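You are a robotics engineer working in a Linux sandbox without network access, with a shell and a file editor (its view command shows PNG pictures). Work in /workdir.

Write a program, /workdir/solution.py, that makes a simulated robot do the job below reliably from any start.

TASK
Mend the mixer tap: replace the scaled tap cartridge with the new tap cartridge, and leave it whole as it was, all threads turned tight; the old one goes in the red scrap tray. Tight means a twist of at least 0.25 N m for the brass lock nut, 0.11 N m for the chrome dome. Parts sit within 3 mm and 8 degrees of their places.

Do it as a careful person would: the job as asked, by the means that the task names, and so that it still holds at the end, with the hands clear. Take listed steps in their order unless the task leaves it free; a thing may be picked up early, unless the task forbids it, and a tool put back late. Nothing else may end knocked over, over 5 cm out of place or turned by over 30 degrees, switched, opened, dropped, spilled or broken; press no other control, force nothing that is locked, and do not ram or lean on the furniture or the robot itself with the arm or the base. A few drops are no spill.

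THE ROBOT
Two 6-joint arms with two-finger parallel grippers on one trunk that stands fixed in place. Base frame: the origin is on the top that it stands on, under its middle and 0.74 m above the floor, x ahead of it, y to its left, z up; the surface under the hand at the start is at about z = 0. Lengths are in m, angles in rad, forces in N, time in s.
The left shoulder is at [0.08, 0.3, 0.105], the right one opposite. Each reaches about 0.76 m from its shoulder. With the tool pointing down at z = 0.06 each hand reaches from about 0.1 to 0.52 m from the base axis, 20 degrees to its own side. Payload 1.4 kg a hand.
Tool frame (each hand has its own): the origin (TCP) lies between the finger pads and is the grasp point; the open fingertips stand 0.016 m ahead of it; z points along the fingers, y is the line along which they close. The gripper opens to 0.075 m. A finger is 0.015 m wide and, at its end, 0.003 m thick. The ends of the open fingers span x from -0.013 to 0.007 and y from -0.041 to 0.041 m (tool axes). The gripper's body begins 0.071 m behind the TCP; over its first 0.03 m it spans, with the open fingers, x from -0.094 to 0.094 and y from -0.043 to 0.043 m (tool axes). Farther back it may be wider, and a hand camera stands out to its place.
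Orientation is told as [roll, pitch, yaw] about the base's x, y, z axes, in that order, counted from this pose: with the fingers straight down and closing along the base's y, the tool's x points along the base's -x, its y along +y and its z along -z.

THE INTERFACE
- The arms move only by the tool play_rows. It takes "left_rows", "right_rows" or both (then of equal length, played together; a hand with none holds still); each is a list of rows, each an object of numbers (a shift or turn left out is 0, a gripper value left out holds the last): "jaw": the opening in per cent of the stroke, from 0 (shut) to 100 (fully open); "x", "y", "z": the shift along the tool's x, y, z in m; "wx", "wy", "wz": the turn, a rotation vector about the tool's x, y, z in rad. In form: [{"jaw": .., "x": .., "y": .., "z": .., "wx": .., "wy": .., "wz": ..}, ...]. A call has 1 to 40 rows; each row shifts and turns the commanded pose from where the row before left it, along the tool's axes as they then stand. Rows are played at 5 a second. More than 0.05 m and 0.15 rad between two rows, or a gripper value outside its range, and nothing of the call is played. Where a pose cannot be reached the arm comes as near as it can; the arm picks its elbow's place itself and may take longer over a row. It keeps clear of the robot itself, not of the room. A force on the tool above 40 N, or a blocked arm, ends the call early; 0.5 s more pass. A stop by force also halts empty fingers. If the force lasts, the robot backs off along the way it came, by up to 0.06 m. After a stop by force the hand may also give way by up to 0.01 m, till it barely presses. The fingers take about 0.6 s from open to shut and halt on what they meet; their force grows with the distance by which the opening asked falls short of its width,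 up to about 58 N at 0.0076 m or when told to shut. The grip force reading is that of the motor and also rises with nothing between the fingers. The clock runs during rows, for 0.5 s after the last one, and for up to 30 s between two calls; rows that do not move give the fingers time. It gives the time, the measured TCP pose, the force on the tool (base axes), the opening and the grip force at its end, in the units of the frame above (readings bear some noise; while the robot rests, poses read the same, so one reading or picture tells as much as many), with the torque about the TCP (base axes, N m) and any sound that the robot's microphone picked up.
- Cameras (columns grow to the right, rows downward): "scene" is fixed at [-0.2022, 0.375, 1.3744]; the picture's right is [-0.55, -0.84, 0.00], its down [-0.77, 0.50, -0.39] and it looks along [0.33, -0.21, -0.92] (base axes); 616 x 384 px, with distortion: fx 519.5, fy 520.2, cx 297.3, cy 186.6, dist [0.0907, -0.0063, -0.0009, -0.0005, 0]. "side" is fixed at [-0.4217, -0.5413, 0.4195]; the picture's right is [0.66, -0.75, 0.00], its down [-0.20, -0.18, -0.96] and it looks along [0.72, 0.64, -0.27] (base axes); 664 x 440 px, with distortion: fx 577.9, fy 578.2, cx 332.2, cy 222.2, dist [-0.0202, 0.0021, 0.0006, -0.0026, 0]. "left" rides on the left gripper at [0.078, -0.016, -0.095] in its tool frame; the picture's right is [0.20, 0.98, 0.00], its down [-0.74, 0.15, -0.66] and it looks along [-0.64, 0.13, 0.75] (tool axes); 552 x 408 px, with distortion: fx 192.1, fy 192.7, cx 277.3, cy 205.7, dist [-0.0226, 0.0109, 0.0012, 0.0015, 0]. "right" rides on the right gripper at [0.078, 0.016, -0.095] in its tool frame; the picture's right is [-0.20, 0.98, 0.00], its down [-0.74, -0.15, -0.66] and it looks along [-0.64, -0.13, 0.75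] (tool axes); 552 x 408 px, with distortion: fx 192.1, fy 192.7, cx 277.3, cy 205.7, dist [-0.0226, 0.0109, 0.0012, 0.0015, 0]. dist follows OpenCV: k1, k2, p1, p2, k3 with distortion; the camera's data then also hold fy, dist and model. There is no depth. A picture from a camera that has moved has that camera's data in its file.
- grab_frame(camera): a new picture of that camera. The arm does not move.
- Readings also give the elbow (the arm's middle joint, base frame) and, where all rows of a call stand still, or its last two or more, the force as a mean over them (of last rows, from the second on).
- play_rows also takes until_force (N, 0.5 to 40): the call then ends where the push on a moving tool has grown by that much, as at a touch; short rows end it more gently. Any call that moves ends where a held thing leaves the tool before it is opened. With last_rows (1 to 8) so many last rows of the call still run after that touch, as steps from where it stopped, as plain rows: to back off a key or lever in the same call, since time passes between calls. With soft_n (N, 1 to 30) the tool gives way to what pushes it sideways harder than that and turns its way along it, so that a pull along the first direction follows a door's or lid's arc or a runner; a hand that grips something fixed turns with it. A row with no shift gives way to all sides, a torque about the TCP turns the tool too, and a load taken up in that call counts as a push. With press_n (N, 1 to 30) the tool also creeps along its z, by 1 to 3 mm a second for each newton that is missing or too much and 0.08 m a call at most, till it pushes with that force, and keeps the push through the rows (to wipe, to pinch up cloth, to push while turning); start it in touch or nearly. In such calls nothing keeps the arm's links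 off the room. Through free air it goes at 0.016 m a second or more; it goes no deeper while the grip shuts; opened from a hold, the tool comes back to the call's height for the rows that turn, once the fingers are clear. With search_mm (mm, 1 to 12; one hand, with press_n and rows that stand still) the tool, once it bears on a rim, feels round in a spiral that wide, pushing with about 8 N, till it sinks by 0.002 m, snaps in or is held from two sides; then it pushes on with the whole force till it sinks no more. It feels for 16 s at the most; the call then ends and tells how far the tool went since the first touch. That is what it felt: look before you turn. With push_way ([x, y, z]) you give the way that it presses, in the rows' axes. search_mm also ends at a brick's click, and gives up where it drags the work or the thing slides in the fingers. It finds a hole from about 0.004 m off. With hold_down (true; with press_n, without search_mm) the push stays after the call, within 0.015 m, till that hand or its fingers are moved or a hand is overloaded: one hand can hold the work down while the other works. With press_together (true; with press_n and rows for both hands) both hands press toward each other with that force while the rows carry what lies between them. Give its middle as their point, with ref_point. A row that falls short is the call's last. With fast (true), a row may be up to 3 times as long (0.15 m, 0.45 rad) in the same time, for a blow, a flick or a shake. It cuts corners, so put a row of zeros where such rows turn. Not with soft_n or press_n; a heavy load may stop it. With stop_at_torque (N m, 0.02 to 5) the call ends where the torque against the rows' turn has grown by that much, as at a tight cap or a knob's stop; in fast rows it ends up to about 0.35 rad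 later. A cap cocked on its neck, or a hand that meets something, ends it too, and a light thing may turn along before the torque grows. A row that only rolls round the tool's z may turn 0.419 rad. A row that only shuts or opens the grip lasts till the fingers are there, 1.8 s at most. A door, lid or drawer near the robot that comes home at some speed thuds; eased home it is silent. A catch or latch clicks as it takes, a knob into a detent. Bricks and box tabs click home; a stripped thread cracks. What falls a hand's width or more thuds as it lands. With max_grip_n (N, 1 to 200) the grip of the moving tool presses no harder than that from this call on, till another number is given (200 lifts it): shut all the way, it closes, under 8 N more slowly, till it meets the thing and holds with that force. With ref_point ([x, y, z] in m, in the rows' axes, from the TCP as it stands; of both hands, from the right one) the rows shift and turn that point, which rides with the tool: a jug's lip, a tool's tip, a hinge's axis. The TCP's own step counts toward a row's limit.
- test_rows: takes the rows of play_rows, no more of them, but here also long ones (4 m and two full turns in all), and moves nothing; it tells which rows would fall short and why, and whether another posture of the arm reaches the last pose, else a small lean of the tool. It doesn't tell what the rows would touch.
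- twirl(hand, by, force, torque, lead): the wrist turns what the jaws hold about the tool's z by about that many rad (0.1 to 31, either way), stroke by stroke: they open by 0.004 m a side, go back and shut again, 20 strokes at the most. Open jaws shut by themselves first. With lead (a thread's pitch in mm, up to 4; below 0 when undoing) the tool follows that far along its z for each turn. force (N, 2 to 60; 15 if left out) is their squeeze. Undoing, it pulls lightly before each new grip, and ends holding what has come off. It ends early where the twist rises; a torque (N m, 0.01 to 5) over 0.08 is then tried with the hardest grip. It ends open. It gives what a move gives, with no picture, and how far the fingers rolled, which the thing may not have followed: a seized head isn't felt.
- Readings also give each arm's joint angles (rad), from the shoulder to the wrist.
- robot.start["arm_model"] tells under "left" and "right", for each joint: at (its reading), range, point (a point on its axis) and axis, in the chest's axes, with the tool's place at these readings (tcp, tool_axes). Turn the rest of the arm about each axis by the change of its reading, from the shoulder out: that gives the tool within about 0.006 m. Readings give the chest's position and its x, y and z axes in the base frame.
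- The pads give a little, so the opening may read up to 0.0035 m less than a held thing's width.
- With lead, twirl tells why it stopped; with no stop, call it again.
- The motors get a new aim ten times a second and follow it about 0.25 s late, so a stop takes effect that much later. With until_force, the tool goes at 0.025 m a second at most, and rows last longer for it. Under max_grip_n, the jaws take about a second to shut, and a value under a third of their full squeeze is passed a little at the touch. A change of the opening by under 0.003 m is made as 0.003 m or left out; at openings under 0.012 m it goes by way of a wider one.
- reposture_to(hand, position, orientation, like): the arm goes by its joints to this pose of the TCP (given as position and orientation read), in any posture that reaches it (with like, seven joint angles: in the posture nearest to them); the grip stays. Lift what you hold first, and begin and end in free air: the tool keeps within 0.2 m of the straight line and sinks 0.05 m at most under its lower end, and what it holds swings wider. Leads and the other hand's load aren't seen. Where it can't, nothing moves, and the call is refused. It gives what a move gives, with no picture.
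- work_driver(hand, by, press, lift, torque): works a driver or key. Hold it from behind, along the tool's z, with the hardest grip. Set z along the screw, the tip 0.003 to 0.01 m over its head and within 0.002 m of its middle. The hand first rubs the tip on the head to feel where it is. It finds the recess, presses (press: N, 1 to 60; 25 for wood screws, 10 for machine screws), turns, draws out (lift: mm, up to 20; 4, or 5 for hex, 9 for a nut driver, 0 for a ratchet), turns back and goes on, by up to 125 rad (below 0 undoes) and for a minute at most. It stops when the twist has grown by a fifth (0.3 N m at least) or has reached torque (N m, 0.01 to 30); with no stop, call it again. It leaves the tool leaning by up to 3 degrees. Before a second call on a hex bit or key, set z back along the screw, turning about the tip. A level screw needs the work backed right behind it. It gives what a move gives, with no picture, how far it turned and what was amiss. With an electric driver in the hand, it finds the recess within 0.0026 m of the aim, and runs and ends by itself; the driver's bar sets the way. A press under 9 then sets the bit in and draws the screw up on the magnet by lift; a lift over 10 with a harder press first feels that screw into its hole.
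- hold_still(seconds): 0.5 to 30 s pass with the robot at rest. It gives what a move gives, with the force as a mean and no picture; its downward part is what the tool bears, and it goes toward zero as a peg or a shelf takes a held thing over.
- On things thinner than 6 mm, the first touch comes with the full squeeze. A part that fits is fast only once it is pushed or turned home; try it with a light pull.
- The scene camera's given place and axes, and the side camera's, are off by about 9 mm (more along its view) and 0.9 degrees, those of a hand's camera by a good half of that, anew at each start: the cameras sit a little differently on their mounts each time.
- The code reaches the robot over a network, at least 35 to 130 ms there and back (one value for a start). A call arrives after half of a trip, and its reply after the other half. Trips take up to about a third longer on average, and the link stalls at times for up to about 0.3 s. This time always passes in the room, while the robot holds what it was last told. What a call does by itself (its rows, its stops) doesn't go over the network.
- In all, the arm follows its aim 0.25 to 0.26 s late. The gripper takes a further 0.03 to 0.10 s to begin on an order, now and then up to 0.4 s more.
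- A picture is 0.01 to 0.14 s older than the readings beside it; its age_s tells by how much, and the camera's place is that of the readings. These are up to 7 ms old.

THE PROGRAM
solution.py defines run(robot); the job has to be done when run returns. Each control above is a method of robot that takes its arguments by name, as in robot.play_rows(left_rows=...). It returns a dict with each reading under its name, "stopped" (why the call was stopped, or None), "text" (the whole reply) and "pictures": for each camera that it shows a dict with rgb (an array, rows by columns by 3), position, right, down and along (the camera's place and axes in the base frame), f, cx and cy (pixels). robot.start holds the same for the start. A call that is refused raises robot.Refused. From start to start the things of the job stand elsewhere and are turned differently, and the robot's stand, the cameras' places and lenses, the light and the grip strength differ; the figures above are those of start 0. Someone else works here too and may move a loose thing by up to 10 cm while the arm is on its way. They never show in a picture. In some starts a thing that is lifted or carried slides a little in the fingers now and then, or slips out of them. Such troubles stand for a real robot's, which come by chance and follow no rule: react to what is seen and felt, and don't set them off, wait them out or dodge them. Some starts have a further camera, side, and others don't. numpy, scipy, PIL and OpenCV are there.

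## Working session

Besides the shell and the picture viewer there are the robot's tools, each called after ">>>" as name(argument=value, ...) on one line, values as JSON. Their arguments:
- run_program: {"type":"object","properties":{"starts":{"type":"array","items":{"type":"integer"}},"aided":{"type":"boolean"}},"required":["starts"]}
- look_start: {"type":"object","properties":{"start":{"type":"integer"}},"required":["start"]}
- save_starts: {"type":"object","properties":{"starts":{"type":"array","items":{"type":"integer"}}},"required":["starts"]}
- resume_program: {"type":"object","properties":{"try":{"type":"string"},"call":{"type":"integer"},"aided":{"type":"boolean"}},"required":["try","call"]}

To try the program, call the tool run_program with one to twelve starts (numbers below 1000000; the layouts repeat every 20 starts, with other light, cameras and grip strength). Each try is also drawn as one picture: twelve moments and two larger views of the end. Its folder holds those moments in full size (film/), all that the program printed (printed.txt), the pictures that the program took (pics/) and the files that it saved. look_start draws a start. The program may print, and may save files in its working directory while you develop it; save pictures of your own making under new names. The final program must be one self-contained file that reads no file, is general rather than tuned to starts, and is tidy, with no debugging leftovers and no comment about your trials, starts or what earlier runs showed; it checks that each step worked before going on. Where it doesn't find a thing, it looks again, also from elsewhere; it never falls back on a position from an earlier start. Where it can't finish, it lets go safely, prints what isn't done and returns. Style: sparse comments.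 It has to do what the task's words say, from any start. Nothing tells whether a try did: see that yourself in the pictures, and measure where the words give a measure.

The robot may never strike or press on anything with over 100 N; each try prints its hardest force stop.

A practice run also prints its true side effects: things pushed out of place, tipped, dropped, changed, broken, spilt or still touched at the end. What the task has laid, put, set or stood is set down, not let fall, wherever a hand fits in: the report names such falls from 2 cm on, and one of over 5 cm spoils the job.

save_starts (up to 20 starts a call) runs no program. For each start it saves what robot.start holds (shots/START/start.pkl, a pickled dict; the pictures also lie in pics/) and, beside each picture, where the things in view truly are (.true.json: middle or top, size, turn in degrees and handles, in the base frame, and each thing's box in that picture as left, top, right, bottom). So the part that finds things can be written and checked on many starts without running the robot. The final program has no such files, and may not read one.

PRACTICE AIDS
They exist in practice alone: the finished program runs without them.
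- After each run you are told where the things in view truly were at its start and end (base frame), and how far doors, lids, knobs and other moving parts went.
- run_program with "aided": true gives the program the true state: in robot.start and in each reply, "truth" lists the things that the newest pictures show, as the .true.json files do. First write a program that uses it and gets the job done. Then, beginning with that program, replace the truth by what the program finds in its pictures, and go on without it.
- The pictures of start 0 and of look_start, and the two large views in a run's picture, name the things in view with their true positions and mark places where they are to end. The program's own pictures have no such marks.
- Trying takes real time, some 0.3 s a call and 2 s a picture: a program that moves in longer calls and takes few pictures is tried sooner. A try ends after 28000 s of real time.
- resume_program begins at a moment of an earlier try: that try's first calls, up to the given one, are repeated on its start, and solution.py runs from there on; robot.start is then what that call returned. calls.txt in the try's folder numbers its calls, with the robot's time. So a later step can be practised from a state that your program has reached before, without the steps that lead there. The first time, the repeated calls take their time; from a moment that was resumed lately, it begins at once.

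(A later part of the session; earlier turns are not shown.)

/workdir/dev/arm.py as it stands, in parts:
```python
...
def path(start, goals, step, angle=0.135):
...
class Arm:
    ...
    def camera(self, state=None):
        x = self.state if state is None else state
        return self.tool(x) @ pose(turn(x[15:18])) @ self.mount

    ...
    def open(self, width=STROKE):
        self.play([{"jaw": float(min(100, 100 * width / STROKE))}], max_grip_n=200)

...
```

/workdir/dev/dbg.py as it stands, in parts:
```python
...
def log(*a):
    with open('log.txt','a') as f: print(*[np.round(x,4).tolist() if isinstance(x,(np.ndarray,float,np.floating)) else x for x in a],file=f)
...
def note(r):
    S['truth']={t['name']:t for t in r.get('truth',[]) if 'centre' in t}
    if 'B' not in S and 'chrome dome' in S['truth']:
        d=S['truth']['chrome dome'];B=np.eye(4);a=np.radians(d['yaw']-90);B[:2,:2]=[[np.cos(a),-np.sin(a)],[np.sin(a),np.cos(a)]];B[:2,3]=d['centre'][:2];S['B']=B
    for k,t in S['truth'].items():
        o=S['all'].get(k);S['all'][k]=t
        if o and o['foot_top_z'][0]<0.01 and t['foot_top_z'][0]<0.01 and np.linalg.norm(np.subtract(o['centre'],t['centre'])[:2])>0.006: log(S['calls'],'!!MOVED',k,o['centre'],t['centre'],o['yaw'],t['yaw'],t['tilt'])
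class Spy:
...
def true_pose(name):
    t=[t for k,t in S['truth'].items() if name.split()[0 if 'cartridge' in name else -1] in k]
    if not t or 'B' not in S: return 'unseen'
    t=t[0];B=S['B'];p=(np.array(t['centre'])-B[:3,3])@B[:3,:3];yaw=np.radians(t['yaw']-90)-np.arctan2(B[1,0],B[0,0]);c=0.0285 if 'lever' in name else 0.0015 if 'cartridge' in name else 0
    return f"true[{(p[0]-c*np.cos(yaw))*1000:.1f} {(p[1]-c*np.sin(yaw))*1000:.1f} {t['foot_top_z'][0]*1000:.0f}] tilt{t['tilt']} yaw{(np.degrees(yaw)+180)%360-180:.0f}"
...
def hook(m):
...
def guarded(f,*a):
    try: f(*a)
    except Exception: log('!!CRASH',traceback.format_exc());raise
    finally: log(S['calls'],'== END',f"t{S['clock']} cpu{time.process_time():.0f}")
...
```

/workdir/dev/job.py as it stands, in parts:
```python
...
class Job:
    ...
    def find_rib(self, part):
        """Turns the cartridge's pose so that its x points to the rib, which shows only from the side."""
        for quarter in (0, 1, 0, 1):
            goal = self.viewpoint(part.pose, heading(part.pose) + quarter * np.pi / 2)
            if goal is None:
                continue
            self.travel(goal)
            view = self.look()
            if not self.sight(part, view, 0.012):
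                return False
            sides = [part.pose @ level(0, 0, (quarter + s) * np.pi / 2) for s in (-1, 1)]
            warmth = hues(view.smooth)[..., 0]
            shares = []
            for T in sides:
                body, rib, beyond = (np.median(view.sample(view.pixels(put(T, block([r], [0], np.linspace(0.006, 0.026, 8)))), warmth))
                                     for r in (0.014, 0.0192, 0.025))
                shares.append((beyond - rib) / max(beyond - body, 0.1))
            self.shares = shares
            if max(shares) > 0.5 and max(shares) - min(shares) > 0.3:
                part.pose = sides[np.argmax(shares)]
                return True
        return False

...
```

```bash
cd /workdir; cat dev/arm.py dev/scene.py
```

```text
from kin import *
import re

STROKE = 0.075
FRICTION = np.radians([0.2, 0.45, 0.5, 0.4, 0.5, 0.27])
PLAY = np.radians([0.25, 0.3, 0.4, 0.4, 0.25, 0.25])


def upright(p, yaw):
    return pose(turn(Z * yaw) @ DOWN, p)


def yaw_of(T):
    return np.arctan2(-T[0, 1], T[1, 1])


def raised(T, dz):
    return pose(T[:3, :3], T[:3, 3] + Z * dz)


def path(start, goals, step, angle=0.135):
    poses = []
    for a, b in zip((start, *goals), goals):
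        shift, w = (b - a)[:3, 3], turn_of(b[:3, :3] @ a[:3, :3].T)
        n = int(max(1, np.ceil(np.linalg.norm(shift) / step), np.ceil(np.linalg.norm(w) / angle)))
        poses += [pose(turn(w * t) @ a[:3, :3], a[:3, 3] + shift * t) for t in np.arange(1, n + 1) / n]
    return poses


def rows_through(start, poses):
    steps = [inv(a) @ b for a, b in zip((start, *poses), poses)]
    return [dict(zip(("x", "y", "z", "wx", "wy", "wz"), map(float, np.r_[T[:3, 3], turn_of(T[:3, :3])]))) for T in steps]


def read_pose(reply, side):
    return pose(Rotation.from_euler("xyz", reply[side + "_orientation"]).as_matrix() @ DOWN, reply[side + "_position"])


class Arm:
    """One arm, addressed in the tap's frame. Every look at the board refines what its readings are off by:
    the state holds joint offsets, joint play, the tap's place in the base frame and a turn of the camera."""

    def __init__(self, robot, start, side, tap):
        self.robot, self.side = robot, side
        self.chain = Chain(start["arm_model"][side], np.array(start["chest position"]))
        self.take(start)
        self.command = self.read.copy()
        self.state = np.r_[np.zeros(12), tap[:2, 3], np.arctan2(tap[1, 0], tap[0, 0]), np.zeros(3)]
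        self.cov = np.diag(np.r_[np.radians([0.5, 0.7, 1, 2, 2, 3]), PLAY, 0.015, 0.015, 0.04, [0.004] * 3] ** 2)
        self.looked_at = self.angles
        view = View(start["pictures"][side])
        self.finger_shots = [(view, inv(self.read) @ view.pose, self.width)]
        self.mount, _ = fit_mount(self.finger_shots)
        self.aim, self.slack = self.tool(), np.zeros(6)
        self.lag = np.stack([np.zeros(6), FRICTION], 1)
        self.lag_cov = np.tile(np.diag([0.005, 0.002]) ** 2, (6, 1, 1))

    def take(self, reply):
        self.reply, self.read = reply, read_pose(reply, self.side)
        self.angles = self.chain.angles(self.read)
        self.width = reply[self.side + "_grip_width"]
        self.force, self.moment = (np.array(reply[f"{self.side}_{name}"]) for name in ("force", "moment"))

    def base(self, state=None):
        x = self.state if state is None else state
        return inv(pose(turn(Z * x[14]), (x[12], x[13], 0)))

    def tool(self, state=None):
        x = self.state if state is None else state
        return self.base(x) @ self.chain.tool(self.angles + x[:6] + x[6:12])

    def camera(self, state=None):
        x = self.state if state is None else state
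        return self.tool(x) @ pose(turn(x[15:18])) @ self.mount

    def angles_for(self, goal):
        return self.chain.angles(inv(self.base()) @ goal) - self.state[:6] - self.state[6:12]

    def tool_at(self, q):
        return self.base() @ self.chain.tool(q + self.state[:6] + self.state[6:12])

    def reaches(self, q):
        return self.chain.margin(q + self.lag[:, 0]) > 0.025

    def foot(self):
        return put(self.base(), self.chain.foot)

    def lean_axis(self, T):
        return unit((T[:3, 3] - self.foot())[[1, 0, 2]] * [1, -1, 0])

    def eased(self, T, most=0.7):
        """The pose, with the fingers leaning outward or inward as far as the joints need; unchanged where that doesn't help."""
        for lean in sorted(np.arange(-0.2, most, 0.02).round(2), key=abs):
            leaning = pose(turn(self.lean_axis(T) * lean) @ T[:3, :3], T[:3, 3])
            if self.reaches(self.angles_for(leaning)):
                return leaning
        return T

    def look(self, solids, load=(), span=0.0):
        """A hand picture that carries the camera's true pose, and a mask of what the hand hides."""
        view = View(self.robot.grab_frame(camera=self.side)["pictures"][self.side])
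        view.hidden = shade(view, hand_solids(self.width), self.mount)
        hidden = np.maximum(view.hidden, shade(view, load, self.mount, 4))
        kept = np.ones(18)
        kept[6:12] = 0.8 * np.exp(-np.linalg.norm(self.angles - self.looked_at))
        centre, cov = self.state * kept, self.cov * np.outer(kept, kept)
        cov[6:12, 6:12] += np.diag(PLAY ** 2 * (1 - kept[6:12] ** 2))
        first, reaches = centre, (6, 3, 2)
        if span:
            coarse = inv(board_shift(view, self.camera(centre), hidden, solids, span))

            def apart(x):
                T = coarse @ self.camera(x) @ pose(p=Z * 0.2)
                return np.r_[(T[:3, 3] - Z * 0.2) / 0.002, turn_of(T[:3, :3]) / 0.04]
            first, reaches = solve(apart, centre, np.linalg.cholesky(cov), centre, soft=30)[0], (9, 5, 3, 2)
        state, posterior, agree, expected = fit_board(view, self.camera, first, centre, cov, hidden, solids, reaches)
        view.board = agree if agree >= max(30, 0.55 * expected) else 0
        self.state, self.cov = (state, posterior) if view.board else (centre, cov)
        self.looked_at, view.pose = self.angles, self.camera()
        return view

    def allowed(self, poses):
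        """How many of the poses (40 at most) the robot agrees to pass through, one after the other."""
        commands = [self.chain.tool(self.angles_for(T) + self.lag[:, 0]) for T in poses]
        text = self.robot.test_rows(**{self.side + "_rows": rows_through(self.command, commands)})["text"]
        short = re.search(r"\(row (\d+)", text)
        return int(short[1]) - 1 if short else len(poses)

    def play(self, rows, **options):
        """Plays the rows; False where they ended early or fell short."""
        for i in range(0, len(rows), 40):
            self.take(self.robot.play_rows(**{self.side + "_rows": rows[i:i + 40]}, **options))
            if self.reply["stopped"] or "out of reach" in self.reply["text"]:
                self.regain()
                return False
        return True

    def regain(self):
        """After a call that ended early the commanded pose is unknown: name one outright."""
        T = self.chain.tool(self.angles + self.lag[:, 0])
        angles = Rotation.from_matrix(T[:3, :3] @ DOWN).as_euler("xyz")
        try:
            self.take(self.robot.reposture_to(hand=self.side, position=T[:3, 3].tolist(), orientation=angles.tolist(),
                                              like=list(self.reply[self.side + "_joint angles"])))
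        except self.robot.Refused:
            T = self.read
        self.command, self.aim, self.slack = T, self.tool(), np.zeros(6)

    def move(self, *goals, step=0.015, touching=False):
        """Straight moves through the goals. Each joint is led by what its friction and sag take from it."""
        start = self.aim if touching else self.tool()
        joints = np.array([self.angles_for(T) for T in (start, *path(start, goals, step))])
        if np.isnan(joints).any():
            return False
        commands = []
        for last, q in zip(joints, joints[1:]):
            self.slack = np.clip(self.slack + (q - last) / 0.0015, -1, 1)
            commands.append(self.chain.tool(q + self.lag[:, 0] + self.lag[:, 1] * self.slack))
        rows = rows_through(self.command, path(self.command, commands, 0.045, 0.148))
        self.command, self.aim, before = commands[-1], goals[-1], self.angles
        done = self.play(rows)
        if done and not touching:
            self.learn(np.linalg.norm(self.angles - before))
        return done

    def learn(self, travel):
        h = np.stack([np.ones(6), self.slack], 1)
        P = self.lag_cov + np.diag([0.0012 ** 2 + (0.004 * travel) ** 2, 0.0003 ** 2])
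        Ph = np.einsum("jab,jb->ja", P, h)
        gain = Ph / (np.sum(h * Ph, 1) + 0.0015 ** 2)[:, None]
        surprise = self.chain.angles(self.command) - self.angles - np.sum(h * self.lag, 1)
        self.lag = np.clip(self.lag + gain * np.clip(surprise, -0.02, 0.02)[:, None], [-0.04, 0.001], [0.04, 0.02])
        self.lag_cov = P - gain[:, :, None] * Ph[:, None]

    def settle(self, goal, within=0.0005, tries=5):
        for _ in range(tries):
            off = inv(goal) @ self.tool()
            if np.linalg.norm(off[:3, 3] * [1, 1, 0.4]) < within and np.linalg.norm(turn_of(off[:3, :3])) < 15 * within:
                break
            self.move(goal)

    def open(self, width=STROKE):
        self.play([{"jaw": float(min(100, 100 * width / STROKE))}], max_grip_n=200)

    def grip(self, force):
        self.play([{"jaw": 0}, {}], max_grip_n=force)
from arm import *

CELL = 0.004
FLOOR = np.stack(np.meshgrid(np.arange(-0.45, 0.75, CELL), np.arange(-0.7, 0.7, CELL), [0.0], indexing="ij"), -1)[:, :, 0]

LEAFLET = np.vstack([block((-0.097, 0.097), (-0.21, 0.21), [0]), block([-0.057], (-0.21, 0.21), [0.265])])


def cell_of(P):
    i = np.round((np.asarray(P)[..., :2] - FLOOR[0, 0, :2]) / CELL).astype(int)
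    return tuple(np.moveaxis(np.clip(i, 0, np.array(FLOOR.shape[:2]) - 1), -1, 0))


def level(x, y, yaw=0.0, z=0.0):
    return pose(turn(Z * yaw), (x, y, z))


def heading(T):
    return np.arctan2(T[1, 0], T[0, 0])


def hues(rgb):
    """Warmth, greenness and brightness; the first two stay the same in shadow."""
    r, g, b = np.moveaxis(np.log(rgb + 8), -1, 0)
    return np.stack([r - b, g - (r + b) / 2, (r + g + b) / 3], -1)


def commonest(values):
    near = np.abs(values[:, 0] - np.quantile(values[:, 0], 0.25)) < 0.1
    return np.median(values[near], 0)


def is_table(hue):
    return (np.abs(hue[..., 0]) < 0.12) & (np.abs(hue[..., 1]) < 0.07)


def best_match(layers, weights, yaws, half):
    """The level pose at which the templates weights(x, y) agree best with the layers, and the score."""
    t = np.arange(-half, half + 1e-6, CELL)
    u, v = np.meshgrid(t, t, indexing="ij")
    best = (-np.inf, None)
    for yaw in yaws:
        kernels = weights(u * np.cos(yaw) + v * np.sin(yaw), v * np.cos(yaw) - u * np.sin(yaw))
        score = sum(cv2.filter2D(np.float32(layer), -1, np.float32(k / k.sum()), borderType=cv2.BORDER_CONSTANT)
                    for layer, k in zip(layers, kernels)) / len(layers)
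        if score.max() > best[0]:
            best = (score.max(), level(*FLOOR.reshape(-1, 3)[score.argmax(), :2], yaw))
    return best


def blobs(mask):
    count, labels = cv2.connectedComponents(np.uint8(mask))
    return sorted((labels == i for i in range(1, count)), key=np.count_nonzero, reverse=True)


class Survey:
    """A fixed camera's picture laid flat on the table, in the base frame."""

    def __init__(self, view, robot_solids):
        self.view, uv = view, view.pixels(FLOOR + Z * 0.005)
        self.hidden = shade(view, robot_solids, view.pose, 1)
        self.seen = view.inside(uv) & (view.sample(uv, self.hidden) < 0.5)
        middle = self.seen & (np.abs(FLOOR[..., 0] - 0.15) < 0.15) & (np.abs(FLOOR[..., 1]) < 0.3)
        self.image = hues(view.smooth)
        self.image -= commonest(view.sample(uv[middle], self.image))
        self.hue = view.sample(uv, self.image)
        table = cv2.morphologyEx(np.uint8(is_table(self.hue) & view.inside(uv)), cv2.MORPH_OPEN, np.ones((4, 4)))
        self.table = np.any([b for b in blobs(table) if b.sum() > 150] or [table], 0)
        self.top = cv2.fillConvexPoly(np.zeros_like(table), cv2.convexHull(cv2.findNonZero(np.uint8(self.table))), 1) > 0

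    def tap(self):
        def weights(x, y):
            outer, inner = np.maximum(np.abs(x) - 0.07, np.abs(y) - 0.08), np.maximum(np.abs(x), np.abs(y)) - 0.055
            return (outer < -0.002) & (inner > 0.002), np.abs(outer - 0.008) < 0.005, np.abs(inner + 0.008) < 0.005
        wood = np.clip((self.hue[..., 0] - 0.5) / 0.25, 0, 1) * (self.hue[..., 1] > -0.05) * self.top
        score, T = best_match((wood, 1 - wood, 1 - wood), weights, np.radians(np.arange(0, 180, 5)), 0.124)
        if score < 0.8:
            return None
        spout = block(np.arange(0.055, 0.1, 0.004), (-0.006, 0, 0.006), [0.045])

        def metal(T):
            hue = self.view.sample(self.view.pixels(put(T, spout)), self.image)
            return np.mean((hue[:, 0] > 0.15) & (hue[:, 0] < 0.65) & (hue[:, 2] > -0.6))
        T = max(T, T @ level(0, 0, np.pi), key=metal)
        x = np.array([*T[:2, 3], heading(T)])
        x = fit_board(self.view, lambda x: inv(level(*x)) @ self.view.pose, x, x, np.diag([0.004, 0.004, 0.06]) ** 2,
                      self.hidden, tap_solids(), (3, 2))[0]
        return level(*x)

    def tray(self):
        for blob in blobs((self.hue[..., 1] < -0.2) & (self.hue[..., 0] > 0.7) & self.top)[:1]:
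            rim = self.view.on_level(self.view.pixels(FLOOR[blob] + Z * 0.005), 0.02)
            (x, y), size, angle = cv2.minAreaRect(np.float32(rim[:, :2]))
            if min(size) > 0.08:
                return level(x, y, np.radians(angle + 90 * (size[1] > size[0])))

    def cartridge(self):
        blue = np.clip(-self.hue[..., 0] - 0.04, 0, 0.3)
        white = np.clip(self.hue[..., 0] - 0.1, 0, 0.2) * (self.hue[..., 2] > -0.1)
        core, wide = (lambda a: cv2.blur(a, (11, 11))), (lambda a: cv2.blur(a, (21, 21)))
        around = (wide(np.float32(self.table)) * 441 - core(np.float32(self.table)) * 121) / 320
        score = np.sqrt(np.maximum(core(blue) * core(white), 0)) * np.clip(around - 0.3, 0, 0.4) * self.top
        if score.max() > 0.002:
            p = FLOOR.reshape(-1, 3)[score.argmax()] + Z * 0.005
            return level(*self.view.on_level(self.view.pixels(p), 0.03)[:2])

    def leaflet(self):
        """The standing leaflet's pose: the one whose outline covers most paper and least table."""
        view, hue = self.view, self.image[::3, ::3]
        uv = np.stack(np.meshgrid(*(np.arange(0, n, 3) for n in view.size)), -1)
        paper = cv2.morphologyEx(np.uint8((np.abs(hue[..., 0] - 0.4) < 0.15) & (hue[..., 2] > 0)), cv2.MORPH_CLOSE, np.ones((5, 5)))
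        over_table = self.top[cell_of(view.on_level(uv, 0))]
        gain = np.select([self.hidden[::3, ::3] > 0, is_table(hue), over_table], [0, -2, paper * 1.0], 0.4 * paper - 0.2)

        def cover(x):
            mask = np.zeros(gain.shape, np.uint8)
            hull = cv2.convexHull(np.int32(view.pixels(put(level(*x), LEAFLET)) * 16 / 3))
            return gain[cv2.fillConvexPoly(mask, hull, 1, shift=4) > 0].sum()
        places = FLOOR[::10, ::10][(self.top & ~self.table)[::10, ::10]]
        tries = [max(places + Z * yaw, key=cover) for yaw in np.arange(16) * np.pi / 8]
        for size in np.repeat([0.03, 0.015, 0.008, 0.004], 3):
            tries = [max(x + block(*[(-size, 0, size)] * 3) * [1, 1, 5], key=cover) for x in tries]
        best = max(tries, key=cover)
        return level(*best) if cover(best) > 200 else None
```

```bash
cd /workdir; cat dev/parts.py dev/room.py dev/dbg.py dev/sol_dev.py dev/res dev/lg dev/tp.py dev/show.py
```

```text
from scene import *
from scipy.spatial import ConvexHull


class Solid:
    """A convex body, given by its corners."""

    def __init__(self, corners):
        self.corners = corners
        self.planes = np.unique(np.round(ConvexHull(corners).equations, 6), axis=0)

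    def gap(self, P):
        return np.max(P @ self.planes[:, :3].T + self.planes[:, 3], -1)


def skin(solids, spacing=0.012):
    """Points spread over the surfaces of convex bodies."""
    points = [np.vstack(solids)]
    for corners in solids:
        for a, b, c in corners[ConvexHull(corners).simplices]:
            n = int(2 * np.max(np.linalg.norm([a - b, b - c, c - a], axis=1)) / spacing) + 1
            w = np.array([(i, j, n - i - j) for i in range(n + 1) for j in range(n + 1 - i)]) / n
            points.append((w @ [a, b, c])[np.argsort(w.min(1) > 0, kind="stable")])
    points = np.vstack(points)
    return points[np.unique(np.round(points / spacing), axis=0, return_index=True)[1]]


class Shape:
    """A turned part with its foot at z = 0: walls (r, z, r, z), the circles that show as edges, and square bars."""

    def __init__(self, walls, circles, bars=()):
        self.walls, self.circles, self.bars = walls, circles, bars
        self.solids = [np.vstack([ring(r0, z0, 16), ring(r1, z1, 16)]) for r0, z0, r1, z1 in walls] + [block(*b) for b in bars]
        self.bodies, self.skin = [Solid(P) for P in self.solids], skin(self.solids, 0.008)
        self.radius, self.height = walls[0][0], self.skin[:, 2].max()

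    def outline(self, eye):
        """The edges that show from a point in the part's frame."""
        outline, blank = Outline(), np.zeros(3)
        for r, z in self.circles:
            out = ring(1, 0, int(r * 1700))
            outline.add(out * r + Z * z, np.cross(Z, out), out, blank)
        for r0, z0, r1, z1 in self.walls:
            if r0 == r1 and np.hypot(*eye[:2]) > 1.5 * r0:
                for s in (-1, 1):
                    out = turn(Z * (np.arctan2(eye[1], eye[0]) + s * np.arccos(r0 / np.hypot(*eye[:2]))))[:, 0]
                    outline.line(out * r0 + Z * z0, out * r0 + Z * z1, out, blank, int((z1 - z0) / 0.004))
        for bar in self.bars:
            corners = block(*bar)
            for i, j in ((i, i | bit) for i in range(8) for bit in (1, 2, 4) if not i & bit):
                a, b = corners[i], corners[j]
                count = int(np.clip(np.linalg.norm(b - a) / 0.0025, 3, 14))
                outline.line(a, b, unit(a + b - 2 * corners.mean(0)), blank, count)
        rays = outline.P[:, None] + unit(eye - outline.P)[:, None] * np.geomspace(0.001, 0.06, 16)[:, None]
        return outline.only(np.min([body.gap(rays) for body in self.bodies], (0, 2)) > -0.0003)


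LEVER = Shape([(0.021, 0, 0.021, 0.0235), (0.021, 0.0235, 0.018, 0.027)], [(0.021, 0), (0.021, 0.0235), (0.018, 0.027)],
              [((0.018, 0.078), (-0.009, 0.009), (0.018, 0.025))])
DOME = Shape([(0.027, 0, 0.027, 0.030), (0.027, 0.030, 0.023, 0.034)],
             [(0.027, 0), (0.0245, 0), (0.027, 0.030), (0.023, 0.034), (0.0128, 0.034)])
NUT = Shape([(0.0236, 0, 0.0236, 0.0232), (0.0236, 0.0232, 0.0228, 0.024)], [(0.0236, 0), (0.0195, 0), (0.0232, 0.0236), (0.0124, 0.024)])
CARTRIDGE = Shape([(0.0175, 0, 0.0175, 0.0355), (0.012, 0.0355, 0.012, 0.0445)],
                  [(0.0175, 0.0003), (0.0172, 0.0355), (0.012, 0.036), (0.012, 0.0445)],
                  [((-0.004, 0.004), (-0.004, 0.004), (0.0445, 0.064))])


def grain(view, blur):
    """The edges' direction (as a doubled angle) and sureness at each pixel; zero where the picture is hidden."""
    image = np.sqrt(view.smooth + 4)
    gx, gy = (cv2.Sobel(image, cv2.CV_32F, *d) / 8 for d in ((1, 0), (0, 1)))
    field = np.stack([np.sum(gx * gx - gy * gy, 2), np.sum(2 * gx * gy, 2)], -1)
    field *= ((1 - view.hidden) / (np.sum(gx * gx + gy * gy, 2) + 0.2 ** 2))[..., None]
    return cv2.GaussianBlur(field, (0, 0), blur) if blur else field


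def agreement(shape, view, field, T, shifts):
    """How well the picture's edges follow the shape at T, moved by each of the shifts."""
    camera = inv(T) @ view.pose
    outline = shape.outline(camera[:3, 3])
    n = outline.seen(view, camera)[1]
    uv = view.pixels(put(T, outline.P) + shifts[:, None])
    doubled = np.stack([n[:, 0] ** 2 - n[:, 1] ** 2, 2 * n[:, 0] * n[:, 1]], 1)
    return np.mean(np.sum(view.sample(uv, field) * doubled, 2) * view.inside(uv), 1)


def fit_part(shape, view, pose_of, x, centre, spread, reaches=(3, 2, 1.5)):
    """Fits a state x, with the part at pose_of(x), to the picture's edges. Gives x and the share of edges that agree."""
    for reach in reaches:
        camera = inv(pose_of(x)) @ view.pose
        outline = shape.outline(camera[:3, 3])
        uv, n = outline.seen(view, camera)
        offset, ok = view.edges(uv, n, outline.tint, reach, 4)
        ok &= view.sample(uv, view.hidden) < 0.5
        P, target, n = outline.P[ok], (uv + n * offset[:, None])[ok], n[ok]

        def residual(x):
            return np.sum((view.pixels(put(pose_of(x), P)) - target) * n, 1) / 0.6
        x = solve(residual, x, np.array(spread), centre, soft=reach * 0.6, rounds=3)[0]
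    return x, np.sum(np.abs(residual(x)) < 1.2) / len(uv)


def grid(span, step):
    return np.arange(-np.round(span / step), np.round(span / step) + 1) * step


def search(shape, view, guesses, span, heights=(0.0,)):
    """The best match to the picture among the guessed poses, each shifted over the table by up to span."""
    pixel = max(np.linalg.norm(guesses[0][:3, 3] - view.pose[:3, 3]) - 0.02, 0.08) / view.f[0]
    found = guesses
    for blur, reach, step, keep in ((1.5, span, 3 * pixel, 4), (0, 3 * pixel, pixel, 1)):
        field, shifts = grain(view, blur), block(grid(reach, step), grid(reach, step), heights)
        scored = []
        for T in found:
            score = agreement(shape, view, field, T, shifts)
            scored.append((score.max(), pose(p=shifts[score.argmax()]) @ T))
        scored.sort(key=lambda pair: -pair[0])
        found = [T for _, T in scored[:keep]]
    return scored[0]
from parts import *
from functools import lru_cache

POST = [drum(0.049, 0, 0.055), drum(0.03, 0, 0.1),
        np.vstack([ring(0.028, 0.07, 16) - X * 0.003, ring(0.028, 0.57, 16) - X * 0.179])]


def ball(centre, radius):
    return centre + radius * unit(block(*[(-1, 0, 1)] * 3))


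def arm_solids(chain, tool):
    """An arm with its hand and its foot plate, in the base frame."""
    joints = np.vstack([chain.foot * [1, 1, 0], chain.joints(chain.angles(tool)), put(tool, [-0.045, 0, -0.1])])
    return ([np.vstack([ball(a, 0.045), ball(b, 0.045)]) for a, b in zip(joints, joints[1:])] + [foot_plate(chain)]
            + [put(tool, P) for P in hand_solids(STROKE) + [block((0, 0.096), (-0.025, 0.025), (-0.13, -0.08))]])


def foot_plate(chain):
    return block((-0.045, 0.045), (-0.105, 0.105), (0, 0.012)) + chain.foot * [1, 1, 0] * [0.75, 1, 1]


@lru_cache(None)
def hand_skin(millimetres, side):
    camera = block((0.065, 0.097), (0.002, 0.03), (-0.115, -0.08)) * [1, 1 if side == "right" else -1, 1]
    return skin(hand_solids(millimetres / 1000)[:2] + [
        block((-0.096, 0.007), (-0.065, 0.065), (-0.1, -0.061)), camera, block((0, 0.07), (-0.01, 0.01), (-0.135, -0.11)),
        drum(0.035, -0.2, -0.1) - X * 0.045])


class Thing:
    """Something in the room, with its pose in the tap's frame (None while that is unknown or it is in the hand)."""

    def __init__(self, name, solids, place=None):
        self.name, self.solids, self.pose = name, solids, place
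        self.bodies = [Solid(P) for P in solids]
        self.low, self.high = np.vstack(solids).min(0) - 0.07, np.vstack(solids).max(0) + 0.07

    def gap(self, P):
        P = put(inv(self.pose), P)
        P = P[np.all((P > self.low) & (P < self.high), 1)]
        return min(body.gap(P).min(initial=1) for body in self.bodies)

    def placed(self):
        return [] if self.pose is None else [put(self.pose, P) for P in self.solids]


class Planner:
    """Finds poses and ways that keep the hand, its load and the arm clear of the things and of the robot."""

    def __init__(self, arm, idle_solids, things):
        self.arm, self.things = arm, things
        self.robot = [Thing("post", POST, np.eye(4)), Thing("idle arm", idle_solids, np.eye(4))]
        self.foot = Thing("foot", [drum(0.061, 0, 0.14) + arm.chain.foot * [1, 1, 0], foot_plate(arm.chain)], np.eye(4))

    def clearance(self, T, width=STROKE, load=np.zeros((0, 3)), skip=()):
        arm, q = self.arm, self.arm.angles_for(T)
        if not arm.reaches(q):
            return -1.0
        hand = np.vstack([hand_skin(5 * round(width * 200), arm.side), load])
        joints = arm.chain.joints(q)
        links = np.vstack([np.linspace(a, b, 9) for a, b in zip(joints, joints[1:])])
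        read = put(arm.chain.tool(q), hand)
        gaps = [0.03, self.foot.gap(read)] + [min(thing.gap(read), thing.gap(links) - 0.045) for thing in self.robot]
        hand, links = put(T, hand), put(arm.base(), links)
        return min(gaps + [min(thing.gap(hand), thing.gap(links) - 0.045)
                           for thing in self.things if thing.pose is not None and thing not in skip])

    def column(self, T, low, high, **how):
        """The least clearance on a vertical line through T, from low to high above it."""
        gaps = [self.clearance(T, **how)]
        for dz in np.linspace(low, high, 3):
            if min(gaps) > 0:
                gaps.append(self.clearance(self.arm.eased(raised(T, dz), 0.2), **how))
        return min(gaps)

    def best(self, poses, low, high, **how):
        """The index of the pose with most room and least way to it; None if none has room."""
        def merit(T):
            gap, q = self.column(T, low, high, **how), self.arm.angles_for(T)
            if gap < 0.002:
                return -np.inf
            return min(gap, 0.015) + 0.03 * min(self.arm.chain.margin(q), 0.25) - 0.001 * np.abs(q - self.arm.angles).sum()
        merits = [merit(T) for T in poses]
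        return int(np.argmax(merits)) if max(merits, default=-np.inf) > -np.inf else None

    def ways(self, goal, height):
        """Ways to the goal: up, across and down; then higher ones, then detours."""
        arm, start, dice = self.arm, self.arm.tool(), np.random.default_rng(0)

        def climb(T, z):
            return [arm.eased(P) for P in (T, *path(T, [raised(T, max(0, z - T[2, 3]))], 0.02))]

        for n in range(160):
            z = height + 0.02 * (n if n < 6 else dice.integers(6))
            up, down = climb(start, z), climb(goal, z)[::-1]
            if not all(arm.reaches(arm.angles_for(T)) for T in up + down):
                continue
            stops = [arm.angles_for(up[-1]), arm.angles_for(down[0])]
            for _ in range((n >= 6) + (n >= 80)):
                stops.insert(-1, stops[-2] + (stops[-1] - stops[-2]) * dice.uniform(0, 1, 6)
                             + dice.normal(0, (0.15, 0.15, 0.15, 0.1, 0, 0.5)))
            across = [arm.tool_at(q) for a, b in zip(stops, stops[1:])
                      for q in np.linspace(a, b, 2 + int(np.abs((b - a) / (0.05, 0.05, 0.05, 0.1, 0.1, 0.12)).max()))[1:]]
            yield up[1:] + across + down[1:]

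    def route(self, goal, height, **how):
        """A way with room to spare that the robot agrees to, or None."""
        start = self.arm.tool()
        ends = [(T[:3, 3], max(self.clearance(self.arm.eased(T), **how), -0.01) - 0.003) for T in (start, goal)]
        for spare in (0.012, 0.005):
            for way in self.ways(goal, height):
                if all(self.clearance(T, **how) > min(spare, *(gap + 0.25 * np.linalg.norm(T[:3, 3] - p) for p, gap in ends))
                       for T in way[1::2] + way[::2]):
                    samples = way[::-1][::1 + len(way) // 40][::-1]
                    if self.arm.allowed(samples) == len(samples):
                        return way
"""dev-only logging hooks"""
import pickle,os,numpy as np,cv2,time,sys,functools,traceback
S={'n':0,'calls':0,'truth':{},'pic':None,'all':{},'depth':0,'clock':0}
def log(*a):
    with open('log.txt','a') as f: print(*[np.round(x,4).tolist() if isinstance(x,(np.ndarray,float,np.floating)) else x for x in a],file=f)
def desc(T): return 'None' if T is None else f"p{(T[:3,3]*1000).round(1).tolist()} tilt{np.degrees(T[:2,2]).round(1).tolist()} yaw{np.degrees(np.arctan2(-T[0,1],T[1,1])):.1f}"
def note(r):
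    S['truth']={t['name']:t for t in r.get('truth',[]) if 'centre' in t}
    if 'B' not in S and 'chrome dome' in S['truth']:
        d=S['truth']['chrome dome'];B=np.eye(4);a=np.radians(d['yaw']-90);B[:2,:2]=[[np.cos(a),-np.sin(a)],[np.sin(a),np.cos(a)]];B[:2,3]=d['centre'][:2];S['B']=B
    for k,t in S['truth'].items():
        o=S['all'].get(k);S['all'][k]=t
        if o and o['foot_top_z'][0]<0.01 and t['foot_top_z'][0]<0.01 and np.linalg.norm(np.subtract(o['centre'],t['centre'])[:2])>0.006: log(S['calls'],'!!MOVED',k,o['centre'],t['centre'],o['yaw'],t['yaw'],t['tilt'])
class Spy:
    def __init__(s,robot): s._r=robot;s.start=robot.start;s.Refused=robot.Refused
    def __getattr__(s,name):
        if name.startswith('_'): raise AttributeError(name)
        def f(**k):
            S['calls']+=1
            try: r=getattr(s._r,name)(**k)
            except s.Refused as e: log(S['calls'],'!!REFUSED',name,str(e)[:200]);raise
            S['clock']=r.get('clock',S['clock'])
            if name=='grab_frame': S['pic']=r['pictures'][k['camera']];note(r)
            if name=='test_rows' and 'short' in r['text']: log(S['calls'],'!test',r['text'][:200])
            return r
        return f
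    def __getstate__(s): return {}
    def __setstate__(s,d): pass
def true_pose(name):
    t=[t for k,t in S['truth'].items() if name.split()[0 if 'cartridge' in name else -1] in k]
    if not t or 'B' not in S: return 'unseen'
    t=t[0];B=S['B'];p=(np.array(t['centre'])-B[:3,3])@B[:3,:3];yaw=np.radians(t['yaw']-90)-np.arctan2(B[1,0],B[0,0]);c=0.0285 if 'lever' in name else 0.0015 if 'cartridge' in name else 0
    return f"true[{(p[0]-c*np.cos(yaw))*1000:.1f} {(p[1]-c*np.sin(yaw))*1000:.1f} {t['foot_top_z'][0]*1000:.0f}] tilt{t['tilt']} yaw{(np.degrees(yaw)+180)%360-180:.0f}"
def who():
    f=sys._getframe(2);n=[]
    while f and len(n)<2:
        if f.f_code.co_name not in ('move','w','play','look','<genexpr>','<listcomp>'): n.append(f.f_code.co_name)
        f=f.f_back
    return '/'.join(n[::-1])
def hook(m):
    Arm,Job=m.Arm,m.Job;play,look=Arm.play,Arm.look
    def p(s,rows,**o):
        ok=play(s,rows,**o);r=s.reply
        log(S['calls'],who(),f"t{r['clock']}",desc(s.tool()),'off',((s.aim-s.tool())[:3,3]*1000).round(1),'F',s.force,'Mz',s.moment[2],'w',s.width);return ok
    take=Arm.take
    def t(s,r):
        take(s,r);extra=[l[:160] for l in r['text'].split('\n') if not l.startswith(('left_','right_','chest','clock')) and 'joints allow' not in l]
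        if extra and S['calls']: log(S['calls'],'!!TEXT',*extra)
    def l(s,*a,**k):
        old=s.tool();v=look(s,*a,**k);n=f"{S['calls']:04d}";j=S.get('job')
        pickle.dump(dict(pic=S['pic'],C=v.pose,M=s.mount,T=s.tool(),w=s.width,truth=S['truth'],B=S.get('B'),read=s.read,who=who(),board=v.board,held=j and j.held and (j.held.name,j.held.hold),poses=j and {t.name:t.pose for t in j.plan.things},base=s.base()),open(f'my_{n}.pkl','wb'))
        log(S['calls'],who(),'LOOK',v.board,desc(s.tool()),'shift',((s.tool()-old)[:3,3]*1000).round(1));return v
    Arm.play,Arm.look,Arm.take=p,l,t
    def wrap(name,after=None,enter=False):
        if not hasattr(Job,name): return
        f=getattr(Job,name)
        def w(s,*a,**k):
            S['job']=s;nm=[getattr(x,'name',None) for x in a if hasattr(x,'name')]
            if enter:
                log(S['calls'],f"== {name}",*nm,f"t{S['clock']} cpu{time.process_time():.0f}");pickle.dump((dict(S,pic=None,job=None),s),open(f"job_{S['calls']:04d}_{name}.pk",'wb'))
            r=f(s,*a,**k)
            if after: log(S['calls'],'->',name,*nm,*after(s,a,r))
            return r
        setattr(Job,name,w)
    for n in ('find_tap','pull_out','park','unscrew','scrap','press_in','screw_on','fetch','offer','recover','right','hunt','mend'): wrap(n,enter=True)
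    wrap('sight',lambda s,a,r:(r,desc(a[0].pose),true_pose(a[0].name)))
    wrap('check_hold',lambda s,a,r:(s.held.name,'hold',desc(s.held.hold),'at',desc(s.arm.tool()@s.held.hold),true_pose(s.held.name)))
    wrap('find_rib',lambda s,a,r:(r,np.array(getattr(s,'shares',[])),desc(a[0].pose),true_pose(a[0].name)))
    wrap('sink',lambda s,a,r:(s.held.name,r))
    wrap('sweep',lambda s,a,r:(np.degrees(r),))
    wrap('spot_for',lambda s,a,r:(desc(r),))
def guarded(f,*a):
    try: f(*a)
    except Exception: log('!!CRASH',traceback.format_exc());raise
    finally: log(S['calls'],'== END',f"t{S['clock']} cpu{time.process_time():.0f}")
def run(m,robot):
    hook(m);note(robot.start);guarded(m.run,Spy(robot))
def restore(m,robot,f):
    hook(m);s,j=pickle.load(open(f,'rb'));S.update(s);j.robot=j.arm.robot=Spy(robot);S['job']=j;return j
import sys; sys.path.insert(0,'/workdir/dev')
import job,dbg
def run(robot): dbg.run(job,robot)
#!/bin/bash
# usage: res run_start call 'python code using j'
f=$(ls /workdir/runs/$1*/job_$(printf %04d $2)_*.pk | head -1)
cat > /workdir/solution.py <<X
import sys; sys.path.insert(0,'/workdir/dev')
import job,dbg
from job import *
from dbg import log
def run(robot):
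    j=dbg.restore(job,robot,'$f')
    def go():
        ${3:-j.mend()}
    dbg.guarded(go)
X
echo $f
#!/bin/bash
# usage: lg run_start [grep-pattern] [width]
f=$(ls -d /workdir/runs/$1*/ | head -1)log.txt
sed 's/ cartridge//g; s/; the commanded pose.*//; s/ (right hand)//; s/ (left hand)//; s/, / /g; s/\.0\b//g' $f | grep -E -e "${2:-.}" | cut -c1-${3:-200}
import sys,glob;sys.path.insert(0,'/workdir/dev')
from show import *
from parts import *
SH={'lever':LEVER,'dome':DOME,'nut':NUT,'new':CARTRIDGE,'scaled':CARTRIDGE}
def prep(f):
    e=ld(f);v=e['v'];v.pose=e['C'];v.hidden=shade(v,hand_solids(e['w']),e['M']);return e,v
def tpose(e,name):
    t=[t for k,t in e['truth'].items() if name in k]
    if not t: return None,None
    t=t[0];p=put(inv(e['B']),t['centre']);yaw=np.radians(t['yaw']-90)-heading(e['B'])
    c={'lever':0.0285,'new':0.0015,'scaled':0.0015}.get(name,0)
    return level(p[0]-c*np.cos(yaw),p[1]-c*np.sin(yaw),yaw,t['foot_top_z'][0]),t
def over(v,sh,T,half=55,scale=4):
    C=inv(T)@v.pose;uv=sh.outline(C[:3,3]).seen(v,C)[0];return crop(v,(uv.min(0)+uv.max(0))/2,(half,half),scale,[uv])
if __name__=='__main__':
    L=[('022','600','dome'),('022','610','dome'),('020','479','nut'),('020','485','nut'),('015','432','new'),('016','439','new'),('016','444','new'),('014','393','scaled'),('024','003','lever'),('024','005','lever'),('024','022','lever'),('023','121','dome')]
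    ims=[]
    for d,n,name in L:
        e,v=prep(glob.glob(f'/workdir/runs/{d}_*/my_{n}.pkl')[0]);T,t=tpose(e,name)
        if T is None: continue
        sh=SH[name];g=np.arange(-.008,.0081,.001);S=block(g,g,[0]);sc=agreement(sh,v,grain(v,0),T,S)
        x=np.r_[S[sc.argmax()],0];f=lambda x:pose(p=x[:3])@T@level(0,0,x[3]);x,q=fit_part(sh,v,f,x,np.zeros(4),[.01,.01,.003,.1])
        print(d,n,name,sc.max().round(2),(x[:3]*1000).round(1),np.degrees(x[3]).round(1),round(q,2));ims.append(over(v,sh,f(x),*((80,3) if name=='lever' else (60,4))))
    grid(ims,4)
from vis import *
import pickle
def ld(f):
    e=pickle.load(open(f,'rb'));e['v']=View(e['pic']);return e
def crop(v,c,half,scale,pts=(),cols=((0,0,255),(0,255,0),(0,255,255),(255,0,255)),gain=1.0):
    x0,y0=int(c[0]-half[0]),int(c[1]-half[1])
    Mx=np.array([[scale,0,(-x0+.5)*scale-.5],[0,scale,(-y0+.5)*scale-.5]])
    im=cv2.warpAffine(np.clip(v.rgb[:,:,::-1]*gain,0,255).astype(np.uint8),Mx,(int(2*half[0]*scale),int(2*half[1]*scale)),flags=cv2.INTER_CUBIC)
    for k,U in enumerate(pts):
        for u in np.reshape(U,(-1,2)):
            if np.all(np.abs(u)<5000): cv2.circle(im,tuple(((u@Mx[:,:2].T+Mx[:,2])*16).round().astype(int).tolist()),16,cols[k%len(cols)],-1,cv2.LINE_AA,4)
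    return im
def grid(ims,cols,out='/workdir/v/a.png',labels=None):
    ims=list(ims)
    for im,l in zip(ims,labels or []): cv2.putText(im,str(l),(4,16),0,0.5,(0,255,255),1)
    while len(ims)%cols: ims.append(np.zeros_like(ims[0]))
    cv2.imwrite(out,np.vstack([np.hstack(ims[k:k+cols]) for k in range(0,len(ims),cols)]))
```

```bash
cd /workdir; cat > dev/build.py <<'E'
import re,sys
mods=['vis','kin','arm','scene','parts','room','job']
head='"""Replaces the cartridge of a mixer tap with one arm, guided by the scene camera and the hand\'s camera."""\n'
imports=set();body=[]
for m in mods:
    lines=open(f'/workdir/dev/{m}.py').read().split('\n');keep=[]
    for l in lines:
        if re.match(r'(from|import) \w',l):
            if l.split()[1] not in mods: imports.add(l)
        elif '#DEV' not in l: keep.append(l)
    body.append('\n'.join(keep).strip('\n'))
std=[l for l in imports if l.split()[1] in ('re','functools','itertools','time')]
order=lambda ls:sorted(ls,key=lambda l:(l.startswith('from'),l))
text=head+'\n'.join(order(std))+'\n\n'+'\n'.join(order(imports-set(std)))+'\n\n'+'\n\n\n'.join(body)+'\n'
open(sys.argv[1] if len(sys.argv)>1 else '/workdir/solution.py','w').write(text);print(len(text.split('\n')),'lines')
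E
python dev/build.py /tmp/s.py; python -c "import sys;sys.path.insert(0,'/tmp');import s"; ls runs/030_start0 | head -20; ls runs/030_start0 | wc -l; du -sh runs; df -h . | tail -1; nproc; free -g | head -2
```

```text
1334 lines
calls.txt
film.png
job_0000_find_tap.pk
job_0000_mend.pk
job_0009_pull_out.pk
job_0018_park.pk
job_0026_unscrew.pk
job_0066_park.pk
job_0075_unscrew.pk
job_0116_park.pk
job_0125_pull_out.pk
job_0137_scrap.pk
job_0148_fetch.pk
job_0148_press_in.pk
job_0185_offer.pk
job_0209_fetch.pk
job_0209_screw_on.pk
job_0234_offer.pk
job_0322_fetch.pk
job_0322_screw_on.pk
138
1.6G	runs
/dev/vda        252G  3.5G   78G   5% /
2
               total        used        free      shared  buff/cache   available
Mem:               3           0           2           0           1           3
```

```bash
cd /workdir; dev/lg 030_start8 | tail -22; echo; dev/lg 030_start0 '==' 100
```

```text
109 take_off/unscrew t176.6 p[3.1 -2.4 93.5] tilt[0 0.1] yaw147.4 off [-0.5 0.9 1.5] F [0.1 -0.4 -0.3] Mz -0.1 w 0.0468
110 unscrew/comes_off t177.6 p[2.6 -2.7 94.1] tilt[-0.5 -0] yaw148.2 off [-0 1.1 13.9] F [1.4 -1.6 -15.2] Mz -0.08 w 0.0468
111 unscrew/comes_off t178.4 p[3.4 -2.1 93.3] tilt[-0.3 0.1] yaw148.2 off [-0.8 0.6 1.7] F [-1 -0.2 0] Mz -0.04 w 0.0468
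112 let_go/open t179.3 p[3.3 -2.1 93.2] tilt[-0.4 0] yaw148.2 off [-0.7 0.6 1.8] F [0.9 0.6 1.6] Mz -0.01 w 0.0637
113 unscrew/regrip t186.6 p[0.1 2.1 92.6] tilt[-0.2 -0.2] yaw-92.1 off [0 0.9 0.5] F [2.3 0.7 2.2] Mz 0 w 0.0637
114 regrip/centre LOOK 135 p[0.2 2.1 92.5] tilt[-0.2 -0.2] yaw-92.1 shift [0.1 -0.1 -0.1]
115 take/grip t188.8 p[-0.3 2 93.3] tilt[0 -0.1] yaw-92.2 off [0.4 1 -0.3] F [1.2 -0.9 0.9] Mz 0.07 w 0.0473
116 take_off/unscrew t196 p[2.7 -2.5 95.3] tilt[0.2 0.1] yaw147.7 off [-0.2 1 0.7] F [2.5 0.8 -0.3] Mz -0.06 w 0.0473
117 unscrew/comes_off t197 p[2.4 -2.7 96.2] tilt[-0.2 -0.1] yaw148 off [0.2 1.1 12.8] F [0.8 -2.7 -14.1] Mz -0.11 w 0.0473
118 unscrew/comes_off t197.9 p[2.6 -1.6 95.2] tilt[-0.1 0.1] yaw148.1 off [-0 0.1 0.8] F [-0.9 0.8 1.4] Mz -0.02 w 0.0473
119 let_go/open t198.8 p[2.6 -1.6 95.2] tilt[-0.1 0.1] yaw148.1 off [-0 0.1 0.8] F [0.5 0.6 1.3] Mz -0.01 w 0.0644
120 unscrew/regrip t206 p[0.1 2.2 93.9] tilt[0.2 0.2] yaw-92 off [0 0.8 0.1] F [0.7 -0.3 0.9] Mz 0.02 w 0.0644
121 regrip/centre LOOK 135 p[0.3 2.2 93.9] tilt[0.3 0.2] yaw-91.9 shift [0.2 0 -0]
122 take/grip t208.3 p[-0.1 2.2 94.4] tilt[0.3 0.3] yaw-92.3 off [0.2 0.8 -0.4] F [1.4 -1.5 0.6] Mz 0.01 w 0.0473
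123 take_off/unscrew t215.5 p[2.9 -2.1 96.1] tilt[0.7 -0.5] yaw148.4 off [-0.4 0.5 -0.1] F [-0.4 0.8 -0.2] Mz 0.01 w 0.0473
124 unscrew/comes_off t216.5 p[1.8 -1.9 108.6] tilt[0.2 -0.3] yaw148.5 off [0.8 0.3 0.4] F [-0.3 -0.1 -1.8] Mz -0.01 w 0.0473
125 unscrew/lift_off t218.1 p[0.4 -0.9 145.6] tilt[-0 -0.6] yaw148.4 off [1.5 -0.3 1.8] F [-1.1 -1.3 -1.3] Mz 0 w 0.0481
125 == park t218.1 cpu8
125 -> spot_for lock nut p[128.6 -70.2 0] tilt[0 0] yaw90
127 !!TEXT stopped in row 1: the held thing left the tool
128 park/travel t219.6 p[0.7 -0.3 147.6] tilt[-0.1 -0.4] yaw148.4 off [0 0 0] F [-0.5 -1.2 -0.8] Mz -0.01 w 0
128 == END t219.6 cpu8

0 == mend t0 cpu2
0 == find_tap t0 cpu2
9 == pull_out lever t13.5 cpu3
18 == park t25 cpu4
26 == unscrew dome t35.4 cpu4
66 == park t105.3 cpu6
75 == unscrew lock nut t118 cpu6
116 == park t217.2 cpu8
125 == pull_out scaled t229.4 cpu8
137 == scrap t242.8 cpu9
148 == press_in new t256.7 cpu9
148 == fetch new t256.7 cpu9
185 == offer new t286.6 cpu12
209 == screw_on lock nut t309.7 cpu13
209 == fetch lock nut t309.7 cpu13
234 == offer lock nut t332.5 cpu15
322 == screw_on dome t460.8 cpu16
322 == fetch dome t460.8 cpu17
351 == offer dome t484.8 cpu19
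421 == press_in lever t583.8 cpu21
421 == fetch lever t583.8 cpu21
438 == offer lever t599.2 cpu22
557 == END t694.7 cpu26
```

```bash
cd /workdir; python - <<'E'
import re
s=open('dev/dbg.py').read()
s=s.replace("'w',s.width);return ok","'w',s.width,'g',r[s.side+'_grasp_force']);return ok")
s=s.replace("hook(m);note(robot.start);guarded(m.run,Spy(robot))","hook(m);note(robot.start);guarded(m.run,Spy(robot));ending(robot)")
s+='''
def ending(robot):
    robot.hold_still(seconds=1.5);note(robot.grab_frame(camera='scene'))
    for n in ('lever','dome','lock nut','scaled cartridge','new cartridge'): log('== FINAL',n,true_pose(n))
'''
open('dev/dbg.py','w').write(s)
E
sed -i 's/self.shares = shares/self.shares = shares  #DEV/' dev/job.py
cp dev/sol_dev.py solution.py
```

```text
(no output)
```

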